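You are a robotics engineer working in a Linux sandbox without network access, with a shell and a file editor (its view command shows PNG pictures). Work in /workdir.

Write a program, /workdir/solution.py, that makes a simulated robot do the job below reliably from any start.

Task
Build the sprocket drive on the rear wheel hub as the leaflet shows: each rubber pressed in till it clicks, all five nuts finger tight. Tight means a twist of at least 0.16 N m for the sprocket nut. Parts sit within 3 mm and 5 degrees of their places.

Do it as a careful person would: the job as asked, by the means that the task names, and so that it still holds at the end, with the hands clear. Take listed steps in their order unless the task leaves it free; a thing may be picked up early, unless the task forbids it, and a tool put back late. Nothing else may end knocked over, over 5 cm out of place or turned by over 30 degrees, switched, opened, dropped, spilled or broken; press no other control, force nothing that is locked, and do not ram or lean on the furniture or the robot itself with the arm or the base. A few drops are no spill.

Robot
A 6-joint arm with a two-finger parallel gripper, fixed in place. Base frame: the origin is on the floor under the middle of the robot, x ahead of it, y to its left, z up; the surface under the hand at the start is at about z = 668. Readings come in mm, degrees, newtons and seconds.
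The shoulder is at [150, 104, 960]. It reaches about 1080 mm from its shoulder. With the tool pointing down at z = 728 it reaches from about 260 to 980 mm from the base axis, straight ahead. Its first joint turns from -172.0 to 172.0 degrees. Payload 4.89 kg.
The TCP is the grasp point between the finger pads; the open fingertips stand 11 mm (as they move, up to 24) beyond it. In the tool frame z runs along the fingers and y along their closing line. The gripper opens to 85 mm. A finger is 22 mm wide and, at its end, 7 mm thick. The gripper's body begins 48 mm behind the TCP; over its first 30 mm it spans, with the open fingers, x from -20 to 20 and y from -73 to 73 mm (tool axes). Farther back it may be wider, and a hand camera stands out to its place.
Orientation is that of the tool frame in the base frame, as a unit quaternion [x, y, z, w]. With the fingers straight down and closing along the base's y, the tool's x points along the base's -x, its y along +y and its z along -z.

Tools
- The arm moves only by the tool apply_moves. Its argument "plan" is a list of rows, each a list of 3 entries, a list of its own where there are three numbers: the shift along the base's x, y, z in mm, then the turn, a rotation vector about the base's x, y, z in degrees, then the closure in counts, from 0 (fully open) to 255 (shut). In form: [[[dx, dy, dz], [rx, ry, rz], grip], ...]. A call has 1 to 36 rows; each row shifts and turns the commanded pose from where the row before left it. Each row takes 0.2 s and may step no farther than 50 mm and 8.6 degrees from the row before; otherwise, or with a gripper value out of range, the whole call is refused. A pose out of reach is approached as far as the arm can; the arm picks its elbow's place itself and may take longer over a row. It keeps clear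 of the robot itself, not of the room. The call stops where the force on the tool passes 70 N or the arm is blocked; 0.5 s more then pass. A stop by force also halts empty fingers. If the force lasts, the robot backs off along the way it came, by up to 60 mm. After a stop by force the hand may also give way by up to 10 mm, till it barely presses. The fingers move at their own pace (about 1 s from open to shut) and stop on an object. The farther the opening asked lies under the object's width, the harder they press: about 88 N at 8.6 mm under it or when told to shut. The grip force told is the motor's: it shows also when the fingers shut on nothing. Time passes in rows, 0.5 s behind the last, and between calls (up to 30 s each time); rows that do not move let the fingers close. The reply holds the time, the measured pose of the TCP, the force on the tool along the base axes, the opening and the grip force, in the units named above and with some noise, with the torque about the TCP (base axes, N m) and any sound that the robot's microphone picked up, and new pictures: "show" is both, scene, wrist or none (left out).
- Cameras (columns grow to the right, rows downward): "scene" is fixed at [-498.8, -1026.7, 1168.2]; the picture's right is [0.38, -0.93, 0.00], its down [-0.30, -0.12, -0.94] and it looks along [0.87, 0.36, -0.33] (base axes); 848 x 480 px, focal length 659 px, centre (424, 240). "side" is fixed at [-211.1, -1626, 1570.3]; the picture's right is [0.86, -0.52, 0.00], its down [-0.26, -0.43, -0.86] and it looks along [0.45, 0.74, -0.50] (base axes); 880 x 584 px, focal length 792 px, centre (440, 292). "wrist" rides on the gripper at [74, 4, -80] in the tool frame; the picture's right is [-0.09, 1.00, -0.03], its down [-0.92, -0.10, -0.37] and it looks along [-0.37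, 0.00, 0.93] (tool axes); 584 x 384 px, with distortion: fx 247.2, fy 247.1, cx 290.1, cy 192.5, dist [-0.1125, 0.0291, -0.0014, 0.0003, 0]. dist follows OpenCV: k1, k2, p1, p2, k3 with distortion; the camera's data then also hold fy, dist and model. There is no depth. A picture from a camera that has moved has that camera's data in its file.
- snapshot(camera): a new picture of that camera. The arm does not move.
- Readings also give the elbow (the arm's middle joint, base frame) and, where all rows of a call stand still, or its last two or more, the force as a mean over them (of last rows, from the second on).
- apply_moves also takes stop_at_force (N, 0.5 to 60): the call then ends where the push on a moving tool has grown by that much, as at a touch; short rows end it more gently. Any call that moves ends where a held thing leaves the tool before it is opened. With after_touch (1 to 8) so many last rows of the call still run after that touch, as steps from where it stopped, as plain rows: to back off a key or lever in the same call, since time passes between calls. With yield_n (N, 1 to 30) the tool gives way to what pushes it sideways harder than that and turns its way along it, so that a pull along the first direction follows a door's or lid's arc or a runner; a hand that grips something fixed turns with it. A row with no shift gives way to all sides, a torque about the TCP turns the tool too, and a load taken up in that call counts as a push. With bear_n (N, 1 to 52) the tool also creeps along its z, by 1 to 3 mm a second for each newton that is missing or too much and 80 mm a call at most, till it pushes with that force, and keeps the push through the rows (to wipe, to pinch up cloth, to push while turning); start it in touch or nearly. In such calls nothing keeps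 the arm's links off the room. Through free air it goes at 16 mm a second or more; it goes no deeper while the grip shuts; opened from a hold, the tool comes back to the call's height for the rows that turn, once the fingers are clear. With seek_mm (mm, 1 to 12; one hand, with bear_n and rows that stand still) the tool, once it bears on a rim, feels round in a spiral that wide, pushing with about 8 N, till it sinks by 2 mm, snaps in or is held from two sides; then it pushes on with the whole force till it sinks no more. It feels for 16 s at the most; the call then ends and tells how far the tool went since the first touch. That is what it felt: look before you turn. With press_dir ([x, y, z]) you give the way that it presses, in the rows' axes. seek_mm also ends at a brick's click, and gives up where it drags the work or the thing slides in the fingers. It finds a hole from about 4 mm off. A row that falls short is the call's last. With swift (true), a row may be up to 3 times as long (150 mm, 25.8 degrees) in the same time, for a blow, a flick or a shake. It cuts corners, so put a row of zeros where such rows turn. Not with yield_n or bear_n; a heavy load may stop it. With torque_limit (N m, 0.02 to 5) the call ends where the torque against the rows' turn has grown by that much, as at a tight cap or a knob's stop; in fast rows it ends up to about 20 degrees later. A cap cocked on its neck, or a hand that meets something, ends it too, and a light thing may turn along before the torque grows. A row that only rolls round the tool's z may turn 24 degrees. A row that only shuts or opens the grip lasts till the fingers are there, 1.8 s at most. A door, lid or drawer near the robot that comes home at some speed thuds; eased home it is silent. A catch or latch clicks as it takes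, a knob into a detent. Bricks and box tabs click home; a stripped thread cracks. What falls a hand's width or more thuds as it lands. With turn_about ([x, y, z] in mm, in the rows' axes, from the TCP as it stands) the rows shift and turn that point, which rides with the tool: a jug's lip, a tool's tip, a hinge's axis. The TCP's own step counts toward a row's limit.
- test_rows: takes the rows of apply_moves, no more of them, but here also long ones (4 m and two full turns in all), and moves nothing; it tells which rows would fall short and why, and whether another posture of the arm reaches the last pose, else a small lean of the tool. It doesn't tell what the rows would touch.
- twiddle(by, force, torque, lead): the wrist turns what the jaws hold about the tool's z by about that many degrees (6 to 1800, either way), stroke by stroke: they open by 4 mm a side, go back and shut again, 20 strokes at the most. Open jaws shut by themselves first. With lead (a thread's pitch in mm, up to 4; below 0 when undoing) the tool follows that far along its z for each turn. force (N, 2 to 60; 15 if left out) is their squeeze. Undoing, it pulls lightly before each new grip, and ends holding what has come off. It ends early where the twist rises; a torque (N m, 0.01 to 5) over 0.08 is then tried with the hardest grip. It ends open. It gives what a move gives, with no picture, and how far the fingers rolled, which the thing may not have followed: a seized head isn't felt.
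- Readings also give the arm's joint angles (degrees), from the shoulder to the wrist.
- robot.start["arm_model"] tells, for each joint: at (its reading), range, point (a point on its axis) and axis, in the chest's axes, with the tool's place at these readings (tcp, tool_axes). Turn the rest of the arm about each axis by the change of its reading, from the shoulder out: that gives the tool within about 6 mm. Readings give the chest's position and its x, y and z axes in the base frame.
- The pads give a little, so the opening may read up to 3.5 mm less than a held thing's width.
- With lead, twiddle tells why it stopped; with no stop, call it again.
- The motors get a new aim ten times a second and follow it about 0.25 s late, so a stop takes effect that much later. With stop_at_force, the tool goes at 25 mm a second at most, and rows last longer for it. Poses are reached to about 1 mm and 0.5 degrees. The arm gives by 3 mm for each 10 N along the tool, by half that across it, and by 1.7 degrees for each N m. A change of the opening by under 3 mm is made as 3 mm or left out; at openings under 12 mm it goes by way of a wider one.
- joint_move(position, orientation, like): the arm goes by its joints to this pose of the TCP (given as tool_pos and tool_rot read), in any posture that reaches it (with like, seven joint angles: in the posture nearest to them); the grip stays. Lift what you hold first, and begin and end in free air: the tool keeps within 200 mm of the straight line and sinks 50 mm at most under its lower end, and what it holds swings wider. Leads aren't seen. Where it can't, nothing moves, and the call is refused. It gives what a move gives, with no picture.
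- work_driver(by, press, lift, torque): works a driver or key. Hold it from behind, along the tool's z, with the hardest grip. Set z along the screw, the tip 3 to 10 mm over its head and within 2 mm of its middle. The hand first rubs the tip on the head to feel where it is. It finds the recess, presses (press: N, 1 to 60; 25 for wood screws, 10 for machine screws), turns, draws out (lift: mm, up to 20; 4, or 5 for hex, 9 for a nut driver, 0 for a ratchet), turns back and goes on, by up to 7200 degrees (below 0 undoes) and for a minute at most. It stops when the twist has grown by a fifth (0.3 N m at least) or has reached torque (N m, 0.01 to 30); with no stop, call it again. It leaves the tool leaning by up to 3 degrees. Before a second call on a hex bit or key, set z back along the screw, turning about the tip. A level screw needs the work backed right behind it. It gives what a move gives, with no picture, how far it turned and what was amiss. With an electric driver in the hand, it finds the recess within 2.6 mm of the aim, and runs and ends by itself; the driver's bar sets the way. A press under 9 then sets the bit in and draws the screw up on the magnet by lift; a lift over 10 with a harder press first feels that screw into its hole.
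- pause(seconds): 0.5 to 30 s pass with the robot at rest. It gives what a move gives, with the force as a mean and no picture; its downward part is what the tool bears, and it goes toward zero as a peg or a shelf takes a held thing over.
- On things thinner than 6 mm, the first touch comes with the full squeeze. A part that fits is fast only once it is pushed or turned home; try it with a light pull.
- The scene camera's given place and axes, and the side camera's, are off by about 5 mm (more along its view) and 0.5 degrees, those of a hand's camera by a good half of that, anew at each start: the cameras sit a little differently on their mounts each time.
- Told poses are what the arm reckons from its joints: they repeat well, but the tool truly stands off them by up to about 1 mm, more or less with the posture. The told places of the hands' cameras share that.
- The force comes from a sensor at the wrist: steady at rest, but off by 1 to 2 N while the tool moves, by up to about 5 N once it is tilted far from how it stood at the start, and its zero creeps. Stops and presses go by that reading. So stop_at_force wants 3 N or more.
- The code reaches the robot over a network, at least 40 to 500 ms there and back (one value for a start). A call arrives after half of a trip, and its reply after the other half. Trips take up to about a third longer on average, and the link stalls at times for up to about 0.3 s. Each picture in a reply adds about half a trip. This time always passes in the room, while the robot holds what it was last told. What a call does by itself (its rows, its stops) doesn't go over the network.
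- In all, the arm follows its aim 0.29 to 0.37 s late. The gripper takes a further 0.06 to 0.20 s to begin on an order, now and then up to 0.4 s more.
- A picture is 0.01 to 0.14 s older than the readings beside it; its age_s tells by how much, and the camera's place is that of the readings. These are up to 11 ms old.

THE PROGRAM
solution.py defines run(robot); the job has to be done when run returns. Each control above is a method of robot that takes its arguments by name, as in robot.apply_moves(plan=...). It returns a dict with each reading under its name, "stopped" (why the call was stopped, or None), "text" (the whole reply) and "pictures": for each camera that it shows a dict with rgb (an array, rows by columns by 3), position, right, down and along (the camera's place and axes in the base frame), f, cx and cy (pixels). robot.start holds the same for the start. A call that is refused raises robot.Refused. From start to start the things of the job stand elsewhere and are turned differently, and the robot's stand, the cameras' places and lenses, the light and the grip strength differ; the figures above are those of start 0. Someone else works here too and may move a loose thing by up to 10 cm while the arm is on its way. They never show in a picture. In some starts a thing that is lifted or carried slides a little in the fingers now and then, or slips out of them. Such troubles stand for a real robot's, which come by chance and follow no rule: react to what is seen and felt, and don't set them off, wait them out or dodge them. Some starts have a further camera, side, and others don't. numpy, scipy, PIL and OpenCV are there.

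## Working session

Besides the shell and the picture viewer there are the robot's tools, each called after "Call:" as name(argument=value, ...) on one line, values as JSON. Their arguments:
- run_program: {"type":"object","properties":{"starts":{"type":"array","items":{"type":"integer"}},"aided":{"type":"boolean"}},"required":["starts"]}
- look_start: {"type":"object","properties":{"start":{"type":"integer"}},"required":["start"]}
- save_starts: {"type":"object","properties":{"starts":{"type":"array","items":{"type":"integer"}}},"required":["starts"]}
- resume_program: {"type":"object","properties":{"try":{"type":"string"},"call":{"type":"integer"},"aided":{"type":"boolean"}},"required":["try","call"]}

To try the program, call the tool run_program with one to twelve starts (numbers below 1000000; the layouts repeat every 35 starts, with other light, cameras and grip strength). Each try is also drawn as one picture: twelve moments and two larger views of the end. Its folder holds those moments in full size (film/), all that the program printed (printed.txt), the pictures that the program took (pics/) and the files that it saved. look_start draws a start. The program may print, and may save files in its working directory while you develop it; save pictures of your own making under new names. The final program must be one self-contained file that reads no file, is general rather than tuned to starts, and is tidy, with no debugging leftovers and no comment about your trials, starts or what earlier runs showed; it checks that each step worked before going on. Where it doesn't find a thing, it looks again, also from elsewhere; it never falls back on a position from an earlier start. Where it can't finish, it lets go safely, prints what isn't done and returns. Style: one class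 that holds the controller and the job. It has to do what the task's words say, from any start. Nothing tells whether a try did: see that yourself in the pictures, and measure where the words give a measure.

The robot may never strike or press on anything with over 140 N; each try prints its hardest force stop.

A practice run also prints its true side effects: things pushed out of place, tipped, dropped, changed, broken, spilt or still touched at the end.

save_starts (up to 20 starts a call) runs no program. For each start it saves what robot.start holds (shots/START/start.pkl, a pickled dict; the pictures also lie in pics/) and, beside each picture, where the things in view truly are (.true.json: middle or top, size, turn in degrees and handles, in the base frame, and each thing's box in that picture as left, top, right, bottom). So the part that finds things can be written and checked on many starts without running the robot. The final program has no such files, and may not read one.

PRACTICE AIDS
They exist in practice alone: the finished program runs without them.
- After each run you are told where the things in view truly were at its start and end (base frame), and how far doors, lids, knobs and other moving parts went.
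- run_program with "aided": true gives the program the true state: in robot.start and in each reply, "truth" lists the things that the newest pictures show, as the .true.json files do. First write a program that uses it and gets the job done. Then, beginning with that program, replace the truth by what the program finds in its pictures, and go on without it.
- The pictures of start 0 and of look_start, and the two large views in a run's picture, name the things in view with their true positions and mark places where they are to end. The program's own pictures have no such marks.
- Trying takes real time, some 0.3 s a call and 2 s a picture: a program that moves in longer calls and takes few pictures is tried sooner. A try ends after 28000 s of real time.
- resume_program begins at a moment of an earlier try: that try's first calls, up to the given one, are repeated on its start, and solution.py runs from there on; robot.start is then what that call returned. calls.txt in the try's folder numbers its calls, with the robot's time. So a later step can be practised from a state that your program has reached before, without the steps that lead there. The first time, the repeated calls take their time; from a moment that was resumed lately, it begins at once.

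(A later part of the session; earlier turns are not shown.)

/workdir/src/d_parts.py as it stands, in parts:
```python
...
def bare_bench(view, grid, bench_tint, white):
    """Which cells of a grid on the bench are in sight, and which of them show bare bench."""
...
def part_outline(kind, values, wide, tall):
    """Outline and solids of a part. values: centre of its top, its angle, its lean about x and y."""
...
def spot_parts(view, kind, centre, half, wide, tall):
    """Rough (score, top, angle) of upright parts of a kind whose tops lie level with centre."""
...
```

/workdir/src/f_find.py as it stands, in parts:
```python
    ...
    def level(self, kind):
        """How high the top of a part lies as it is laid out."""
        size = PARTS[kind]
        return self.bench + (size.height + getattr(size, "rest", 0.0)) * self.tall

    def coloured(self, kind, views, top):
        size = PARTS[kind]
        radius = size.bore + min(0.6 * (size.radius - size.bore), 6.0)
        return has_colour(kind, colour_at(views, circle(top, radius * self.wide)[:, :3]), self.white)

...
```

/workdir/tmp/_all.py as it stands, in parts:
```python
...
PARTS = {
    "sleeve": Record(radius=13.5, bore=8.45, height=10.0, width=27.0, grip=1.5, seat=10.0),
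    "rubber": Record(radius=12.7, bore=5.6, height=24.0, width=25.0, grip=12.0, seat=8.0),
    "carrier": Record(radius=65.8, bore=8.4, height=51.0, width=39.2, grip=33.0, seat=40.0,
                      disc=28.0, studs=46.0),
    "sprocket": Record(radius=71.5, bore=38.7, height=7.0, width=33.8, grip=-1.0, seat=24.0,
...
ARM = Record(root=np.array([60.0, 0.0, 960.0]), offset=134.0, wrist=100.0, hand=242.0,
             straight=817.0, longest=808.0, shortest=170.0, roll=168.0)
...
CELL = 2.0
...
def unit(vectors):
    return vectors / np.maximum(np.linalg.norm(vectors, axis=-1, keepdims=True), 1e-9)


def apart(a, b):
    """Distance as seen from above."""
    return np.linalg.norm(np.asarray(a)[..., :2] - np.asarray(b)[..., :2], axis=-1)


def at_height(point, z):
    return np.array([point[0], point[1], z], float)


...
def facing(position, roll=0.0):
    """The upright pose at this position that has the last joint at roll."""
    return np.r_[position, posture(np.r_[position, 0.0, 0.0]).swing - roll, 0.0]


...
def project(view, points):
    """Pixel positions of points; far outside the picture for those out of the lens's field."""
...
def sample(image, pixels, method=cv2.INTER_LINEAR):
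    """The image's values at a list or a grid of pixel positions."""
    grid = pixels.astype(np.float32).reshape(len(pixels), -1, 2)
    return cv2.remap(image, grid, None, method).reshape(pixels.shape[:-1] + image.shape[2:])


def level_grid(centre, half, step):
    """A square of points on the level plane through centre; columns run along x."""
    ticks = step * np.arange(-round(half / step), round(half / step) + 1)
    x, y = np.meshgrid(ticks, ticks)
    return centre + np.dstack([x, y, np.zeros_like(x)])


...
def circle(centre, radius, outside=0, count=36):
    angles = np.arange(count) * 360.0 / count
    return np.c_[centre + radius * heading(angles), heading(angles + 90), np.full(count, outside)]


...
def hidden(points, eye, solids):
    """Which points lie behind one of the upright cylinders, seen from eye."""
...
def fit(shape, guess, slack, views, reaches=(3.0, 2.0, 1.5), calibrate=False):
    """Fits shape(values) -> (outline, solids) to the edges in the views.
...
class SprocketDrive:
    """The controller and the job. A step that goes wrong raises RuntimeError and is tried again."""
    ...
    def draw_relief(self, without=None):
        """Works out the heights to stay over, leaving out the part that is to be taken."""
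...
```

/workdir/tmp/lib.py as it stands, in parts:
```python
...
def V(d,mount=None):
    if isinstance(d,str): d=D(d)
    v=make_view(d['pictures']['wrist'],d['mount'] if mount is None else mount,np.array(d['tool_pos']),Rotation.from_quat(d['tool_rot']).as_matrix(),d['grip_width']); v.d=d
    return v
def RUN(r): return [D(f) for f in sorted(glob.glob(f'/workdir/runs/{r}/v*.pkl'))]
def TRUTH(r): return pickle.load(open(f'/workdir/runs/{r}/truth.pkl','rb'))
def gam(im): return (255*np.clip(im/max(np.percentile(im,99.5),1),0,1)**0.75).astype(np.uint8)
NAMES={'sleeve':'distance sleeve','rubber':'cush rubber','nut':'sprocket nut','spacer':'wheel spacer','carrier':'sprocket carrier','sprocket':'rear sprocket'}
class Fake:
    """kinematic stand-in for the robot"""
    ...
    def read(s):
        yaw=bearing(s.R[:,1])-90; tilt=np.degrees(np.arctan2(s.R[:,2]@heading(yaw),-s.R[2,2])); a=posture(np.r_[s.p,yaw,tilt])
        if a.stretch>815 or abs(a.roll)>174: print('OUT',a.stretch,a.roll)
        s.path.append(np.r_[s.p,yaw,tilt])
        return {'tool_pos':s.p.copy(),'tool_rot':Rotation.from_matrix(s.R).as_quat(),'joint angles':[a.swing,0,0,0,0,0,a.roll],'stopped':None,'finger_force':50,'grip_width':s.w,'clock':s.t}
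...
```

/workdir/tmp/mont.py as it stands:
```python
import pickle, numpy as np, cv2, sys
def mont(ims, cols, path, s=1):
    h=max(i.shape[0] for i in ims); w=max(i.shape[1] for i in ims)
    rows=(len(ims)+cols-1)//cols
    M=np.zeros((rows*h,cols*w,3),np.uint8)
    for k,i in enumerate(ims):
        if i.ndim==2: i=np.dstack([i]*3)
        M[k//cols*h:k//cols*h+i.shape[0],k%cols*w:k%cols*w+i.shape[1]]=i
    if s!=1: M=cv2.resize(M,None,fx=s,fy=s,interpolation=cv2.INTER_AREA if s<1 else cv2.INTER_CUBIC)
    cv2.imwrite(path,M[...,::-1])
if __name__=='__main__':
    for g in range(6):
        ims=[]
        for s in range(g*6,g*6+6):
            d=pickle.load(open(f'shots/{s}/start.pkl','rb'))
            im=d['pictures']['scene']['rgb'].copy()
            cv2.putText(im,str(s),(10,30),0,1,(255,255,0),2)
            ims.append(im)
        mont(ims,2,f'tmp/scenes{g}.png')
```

```bash
cd /workdir
cd tmp; cat >> lib.py <<'E'
import zlib
def JOB(r,name='map0'):
    m=pickle.loads(zlib.decompress(open(f'/workdir/runs/{r}/{name}.z','rb').read()))
    J=SprocketDrive(Fake(facing(at_height(m['hub']*.8,m['ceiling'])))); vars(J).update(m)
    J.grid=level_grid(m['origin'],760.,CELL); J.draw_relief(); return J
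R11=[f'011_start{s}' for s in (0,7,20,34,11,24,28,31)]
def PAIRS(r):
    ds=[d for d in RUN(r) if d['by']=='look_round']; return [(ds[i]['note'],[V(ds[i]),V(ds[i+1])]) for i in range(0,len(ds)-1,2)]
E
cat > t25.py <<'E'
from lib import *
ims=[]
for r in R11:
    J=JOB(r); T=TRUTH(r)
    print(r,{k:[ (lambda d:int(d.argmin()) if d.min()<8 else -1)(apart(np.array(J.hints[k]),t['centre'])) for t in T if t['name']==n] for k,n in NAMES.items()})
    if r in R11[1:3]+R11[5:6]:
      for p,vs in PAIRS(r):
        for v in vs:
            g=level_grid(p,26,.5); ims.append(gam(sample(v.rgb,project(v,g),cv2.INTER_CUBIC)))
mont(ims,12,'m.png')
E
python3 t25.py
```

```text
011_start0 {'sleeve': [0], 'rubber': [0, 2, 4, 3, 1], 'nut': [0, 3, 4, 2, 1], 'spacer': [0], 'carrier': [0], 'sprocket': [0]}
011_start7 {'sleeve': [0], 'rubber': [0, 3, 5, 1, 2], 'nut': [0, 2, 4, 3, 1], 'spacer': [0], 'carrier': [0], 'sprocket': [0]}
011_start20 {'sleeve': [0], 'rubber': [0, 1, 3, 4, 2], 'nut': [0, 8, 1, 2, 3], 'spacer': [0], 'carrier': [0], 'sprocket': [0]}
011_start34 {'sleeve': [1], 'rubber': [0, 2, 3, 4, 1], 'nut': [1, 3, 0, 2, 4], 'spacer': [0], 'carrier': [0], 'sprocket': [0]}
011_start11 {'sleeve': [1], 'rubber': [1, 4, 0, 6, 2], 'nut': [7, 0, 5, 2, 3], 'spacer': [0], 'carrier': [0], 'sprocket': [0]}
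011_start24 {'sleeve': [0], 'rubber': [1, 3, 0, -1, 2], 'nut': [0, 4, 1, 2, 3], 'spacer': [0], 'carrier': [0], 'sprocket': [0]}
011_start28 {'sleeve': [1], 'rubber': [3, -1, 0, 2, 1], 'nut': [0, 1, 4, 3, 2], 'spacer': [0], 'carrier': [0], 'sprocket': [0]}
011_start31 {'sleeve': [0], 'rubber': [0, 4, 1, 3, 2], 'nut': [4, 1, 2, 3, 0], 'spacer': [0], 'carrier': [0], 'sprocket': [0]}
```

View /workdir/tmp/m.png

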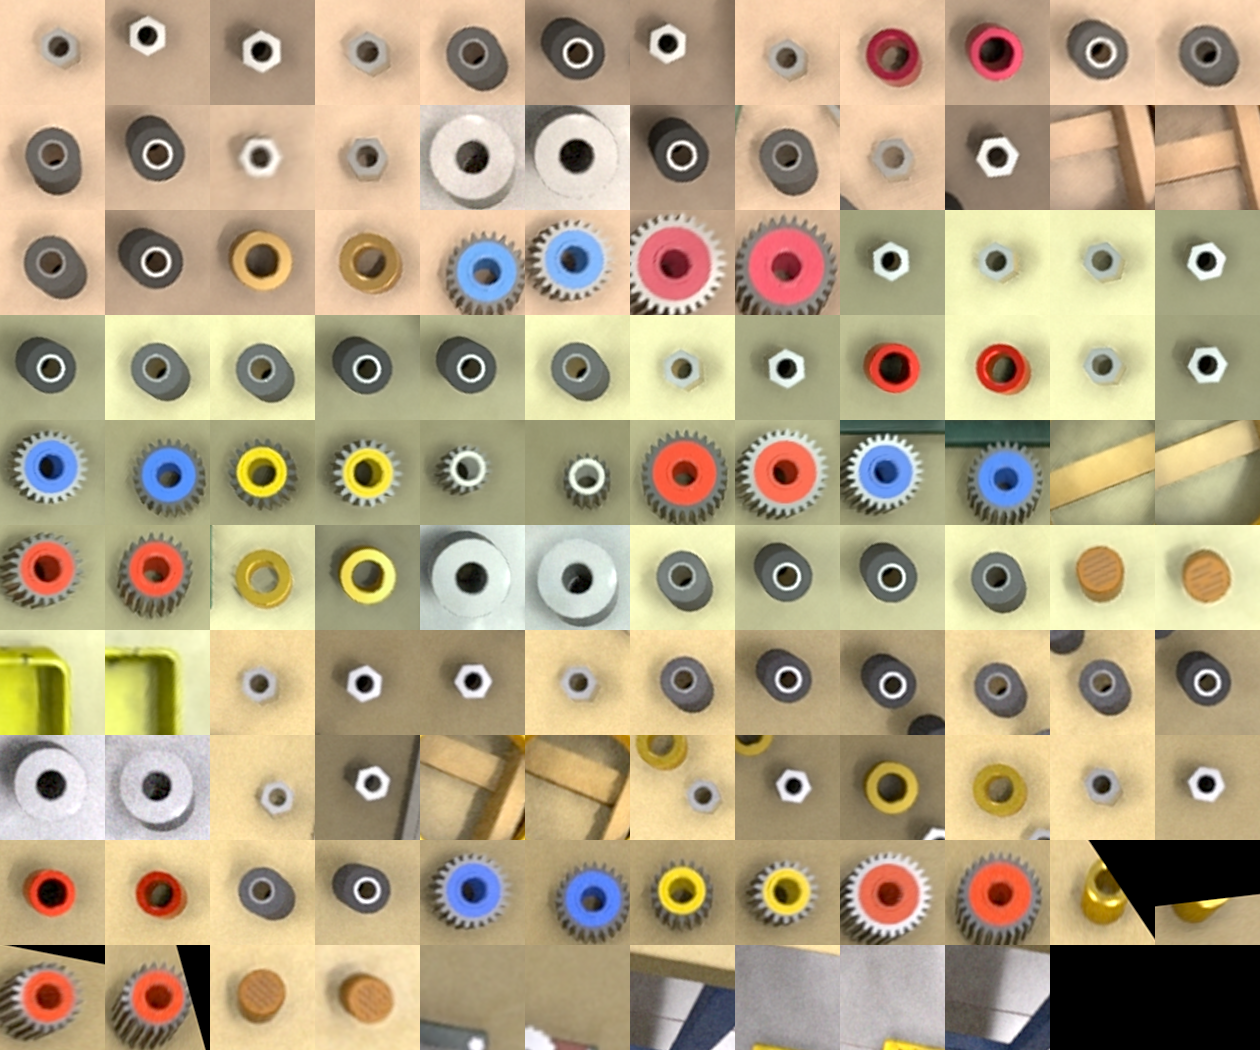

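```bash
cd /workdir/tmp; cat > t26.py <<'E'
from lib import *
def agree(view,outline,solids):
    if not hasattr(view,'F'):
        tone=cv2.GaussianBlur(view.tone,(0,0),.6); gx,gy=(cv2.Sobel(tone,-1,dx,1-dx,scale=.125) for dx in(1,0))
        view.F=np.dstack([(gx*gx).sum(2),(gy*gy).sum(2),(gx*gy).sum(2)])
    px=project(view,outline[:,:3]); al=unit(project(view,outline[:,:3]+.1*outline[:,3:6])-px)
    xx,yy,xy=sample(view.F,px).T; tw=2*np.arctan2(al[:,1],al[:,0])
    a=-((xx-yy)*np.cos(tw)+2*xy*np.sin(tw))/(xx+yy+.025**2)
    return a,(sample(view.clear,px)>.99)&~hidden(outline[:,:3],view.position,solids)
R={}
for r in R11:
    J=JOB(r); T=TRUTH(r)
    for p,vs in PAIRS(r):
        g=level_grid(at_height(p,J.bench),100,CELL); bare=np.any([bare_bench(v,g,J.bench_tint,J.white)[1] for v in vs],0).astype(np.float32)
        for k in PARTS:
            c=at_height(p,J.level(k)); tr=np.array([t['centre'] for t in T if t['name']==NAMES[k]])
            S=[(spot_parts(v,k,c,15,J.wide,J.tall)+[(0,c,0)])[0] for v in vs]
            sc,top,a=max(S,key=lambda s:s[0])
            if sc<.3: continue
            x,sup=fit(lambda q:part_outline(k,q,J.wide,J.tall),np.r_[top,a,0,0],[2,2,2,5,1e-3,1e-3],vs)
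            ok=apart(tr,x).min()<5
            if not J.coloured(k,vs,x[:3]):
                if ok: print('colour rej',r,k)
                continue
            o,so=part_outline(k,x,J.wide,J.tall); A=[agree(v,o,so) for v in vs]
            f=lambda sl: float(np.mean(np.concatenate([a[sl][m[sl]] for a,m in A]+[[0]])))
            fb=sample(bare,(circle(x[:3],PARTS[k].radius*J.wide+8)[:,:2]-g[0,0,:2])/CELL).mean()
            R.setdefault((k,bool(ok)),[]).append((min(s[0] for s in S),sup,f(slice(0,36)),f(slice(36,None)),x[2]-c[2],fb,apart(tr,x).min()))
print('minspot sup bore rim dz bare dist')
for k in sorted(R):
    A=np.array(R[k]); print(k,len(A))
    if k[1]: print('  min',A.min(0),'\n  med',np.median(A,0),'\n  max',A.max(0))
    else:
        for a in A[np.argsort(-A[:,2]-A[:,3])][:5]: print('    ',a)
E
python3 t26.py
```

```text
minspot sup bore rim dz bare dist
('carrier', False) 1
     [  0.28   0.1    0.33   0.09  -3.78   0.84 171.41]
('carrier', True) 8
  min [ 0.65  0.5   0.94  0.66 -0.58  0.71  0.3 ] 
  med [0.71 0.57 0.95 0.73 0.04 0.91 0.63] 
  max [0.86 0.66 0.97 0.81 0.91 0.99 1.17]
('nut', False) 68
     [  0.9    0.34   0.74   0.78   1.65   0.86 144.09]
     [  0.79   0.44   0.9    0.58  -4.34   0.   109.15]
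     [ 0.71  0.44  0.9   0.53  1.62  0.   68.68]
     [  0.8    0.31   0.73   0.63   0.81   0.   137.07]
     [ 0.78  0.38  0.71  0.64  0.07  0.01 82.56]
('nut', True) 39
  min [ 0.76  0.52  0.93  0.76 -1.23  0.91  0.08] 
  med [ 0.85  0.73  0.96  0.82 -0.34  1.    0.53] 
  max [0.9  0.89 0.97 0.9  0.73 1.   1.21]
('rubber', False) 64
     [ 0.67  0.31  0.89  0.36 -9.71  1.   78.91]
     [  0.94   0.56   0.49   0.7   -2.17   0.53 258.92]
     [  0.94   0.33   0.53   0.6    0.61   0.53 291.39]
     [  0.53   0.34   0.53   0.57  -5.49   1.   229.18]
     [  0.94   0.38   0.49   0.55   0.96   0.5  410.8 ]
('rubber', True) 38
  min [ 0.74  0.47  0.89  0.71 -2.77  0.67  0.05] 
  med [ 0.83  0.58  0.94  0.83 -0.91  1.    0.45] 
  max [0.91 0.73 0.97 0.9  0.53 1.   1.14]
('sleeve', False) 12
     [  0.91   0.48   0.93   0.91   1.25   0.48 235.46]
     [  0.87   0.26   0.91   0.77  -0.54   0.8  237.05]
     [  0.79   0.38   0.88   0.63  -1.52   0.89 185.22]
     [  0.27   0.77   0.87   0.61  -0.01   0.67 360.3 ]
     [  0.69   0.44   0.88   0.51  -5.72   0.75 348.58]
('sleeve', True) 8
  min [ 0.69  0.49  0.71  0.75 -0.92  0.93  0.17] 
  med [ 0.72  0.53  0.77  0.83 -0.37  0.99  0.61] 
  max [0.81 0.74 0.84 0.9  0.17 1.   0.89]
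('spacer', False) 9
     [  0.78   0.3    0.7    0.79   0.65   0.43 370.64]
     [  0.73   0.41   0.65   0.76  -2.43   0.26 399.98]
     [  0.67   0.33   0.64   0.68   2.17   0.06 557.97]
     [  0.5    0.27   0.4    0.63   4.44   0.47 246.85]
     [  0.45   0.28   0.36   0.57  -0.85   0.43 205.37]
('spacer', True) 8
  min [ 0.76  0.41  0.74  0.89 -1.4   0.84  0.3 ] 
  med [ 0.81  0.6   0.79  0.92 -0.56  0.93  0.57] 
  max [0.84 0.67 0.86 0.94 0.47 1.   1.12]
('sprocket', True) 8
  min [ 0.75  0.73  0.83  0.92 -1.4   0.33  0.08] 
  med [0.83 0.83 0.86 0.94 0.12 0.44 0.52] 
  max [0.9  0.91 0.92 0.95 0.59 0.71 1.39]
```

```bash
cd /workdir/tmp; python3 - <<'E'
s=open('t26.py').read()
s=s.replace("R.setdefault(","""oo=np.vstack([circle(x[:3],PARTS[k].radius*J.wide+d,count=72) for d in (2.5,4)]); te=np.mean([(agree(v,oo,[])[0]<-.25).mean() for v in vs])
            R.setdefault(""").replace("fb,apart","fb,te,apart").replace("for k in PARTS:","for k in ('sleeve','rubber','nut','spacer'):").replace("A[:,3])][:5]","A[:,3]+A[:,6])][:6]")
open('t26.py','w').write(s)
E
python3 t26.py; cat > t27.py <<'E'
from lib import *
ims=[]
for r in R11[4:]:
    J=JOB(r); T=TRUTH(r)
    im=np.dstack([np.clip(J.relief[2]*.8,0,255),np.clip(J.relief[2]*3,0,255),J.bare*100]).astype(np.uint8)
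    c=lambda p: tuple(((np.array(p[:2])-J.grid[0,0,:2])/CELL).astype(int).tolist())
    for t in T: cv2.circle(im,c(t['centre']),9,(255,255,255),1)
    for d in RUN(r):
        if d['by']=='survey': cv2.circle(im,c(d['tool_pos']),4,(255,0,0),-1)
    cv2.circle(im,c(ARM.root),10,(255,255,255),3)
    ims.append(im[::-1])
mont(ims,2,'m.png',.7)
E
python3 t27.py
```

```text
minspot sup bore rim dz bare dist
('nut', False) 68
     [  0.79   0.44   0.9    0.58  -4.34   0.     0.   109.15]
     [ 0.71  0.44  0.9   0.53  1.62  0.    0.   68.68]
     [  0.8    0.31   0.73   0.63   0.81   0.     0.   137.07]
     [ 0.78  0.38  0.71  0.64  0.07  0.01  0.   82.56]
     [ 0.68  0.44  0.64  0.66 -0.48  0.    0.   85.65]
     [  0.67   0.4    0.72   0.55  -0.96   0.     0.   215.69]
('nut', True) 39
  min [ 0.76  0.52  0.93  0.76 -1.23  0.91  0.    0.08] 
  med [ 0.85  0.73  0.96  0.82 -0.34  1.    0.02  0.53] 
  max [0.9  0.89 0.97 0.9  0.73 1.   0.05 1.21]
('rubber', False) 64
     [ 0.67  0.31  0.89  0.36 -9.71  1.    0.   78.91]
     [  0.94   0.56   0.49   0.7   -2.17   0.53   0.02 258.92]
     [  0.53   0.34   0.53   0.57  -5.49   1.     0.07 229.18]
     [  0.86   0.33   0.39   0.61  -0.07   0.45   0.08 310.03]
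     [  0.94   0.38   0.49   0.55   0.96   0.5    0.12 410.8 ]
     [  0.85   0.33   0.5    0.48   0.24   0.46   0.11 222.1 ]
('rubber', True) 38
  min [ 0.74  0.47  0.89  0.71 -2.77  0.67  0.    0.05] 
  med [ 0.83  0.58  0.94  0.83 -0.91  1.    0.03  0.45] 
  max [0.91 0.73 0.97 0.9  0.53 1.   0.15 1.14]
('sleeve', False) 12
     [  0.91   0.48   0.93   0.91   1.25   0.48   0.33 235.46]
     [  0.27   0.77   0.87   0.61  -0.01   0.67   0.08 360.3 ]
     [  0.87   0.26   0.91   0.77  -0.54   0.8    0.39 237.05]
     [  0.69   0.44   0.88   0.51  -5.72   0.75   0.15 348.58]
     [  0.56   0.35   0.36   0.85   5.67   0.99   0.02 629.94]
     [  0.79   0.38   0.88   0.63  -1.52   0.89   0.38 185.22]
('sleeve', True) 8
  min [ 0.69  0.49  0.71  0.75 -0.92  0.93  0.    0.17] 
  med [ 0.72  0.53  0.77  0.83 -0.37  0.99  0.    0.61] 
  max [0.81 0.74 0.84 0.9  0.17 1.   0.09 0.89]
('spacer', False) 9
     [  0.78   0.3    0.7    0.79   0.65   0.43   0.09 370.64]
     [  0.73   0.41   0.65   0.76  -2.43   0.26   0.18 399.98]
     [  0.67   0.33   0.64   0.68   2.17   0.06   0.16 557.97]
     [  0.5    0.27   0.4    0.63   4.44   0.47   0.09 246.85]
     [  0.45   0.28   0.36   0.57  -0.85   0.43   0.03 205.37]
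     [  0.44   0.24   0.59   0.17   1.65   0.06   0.   588.38]
('spacer', True) 8
  min [ 0.76  0.41  0.74  0.89 -1.4   0.84  0.    0.3 ] 
  med [ 0.81  0.6   0.79  0.92 -0.56  0.93  0.01  0.57] 
  max [0.84 0.67 0.86 0.94 0.47 1.   0.02 1.12]
```

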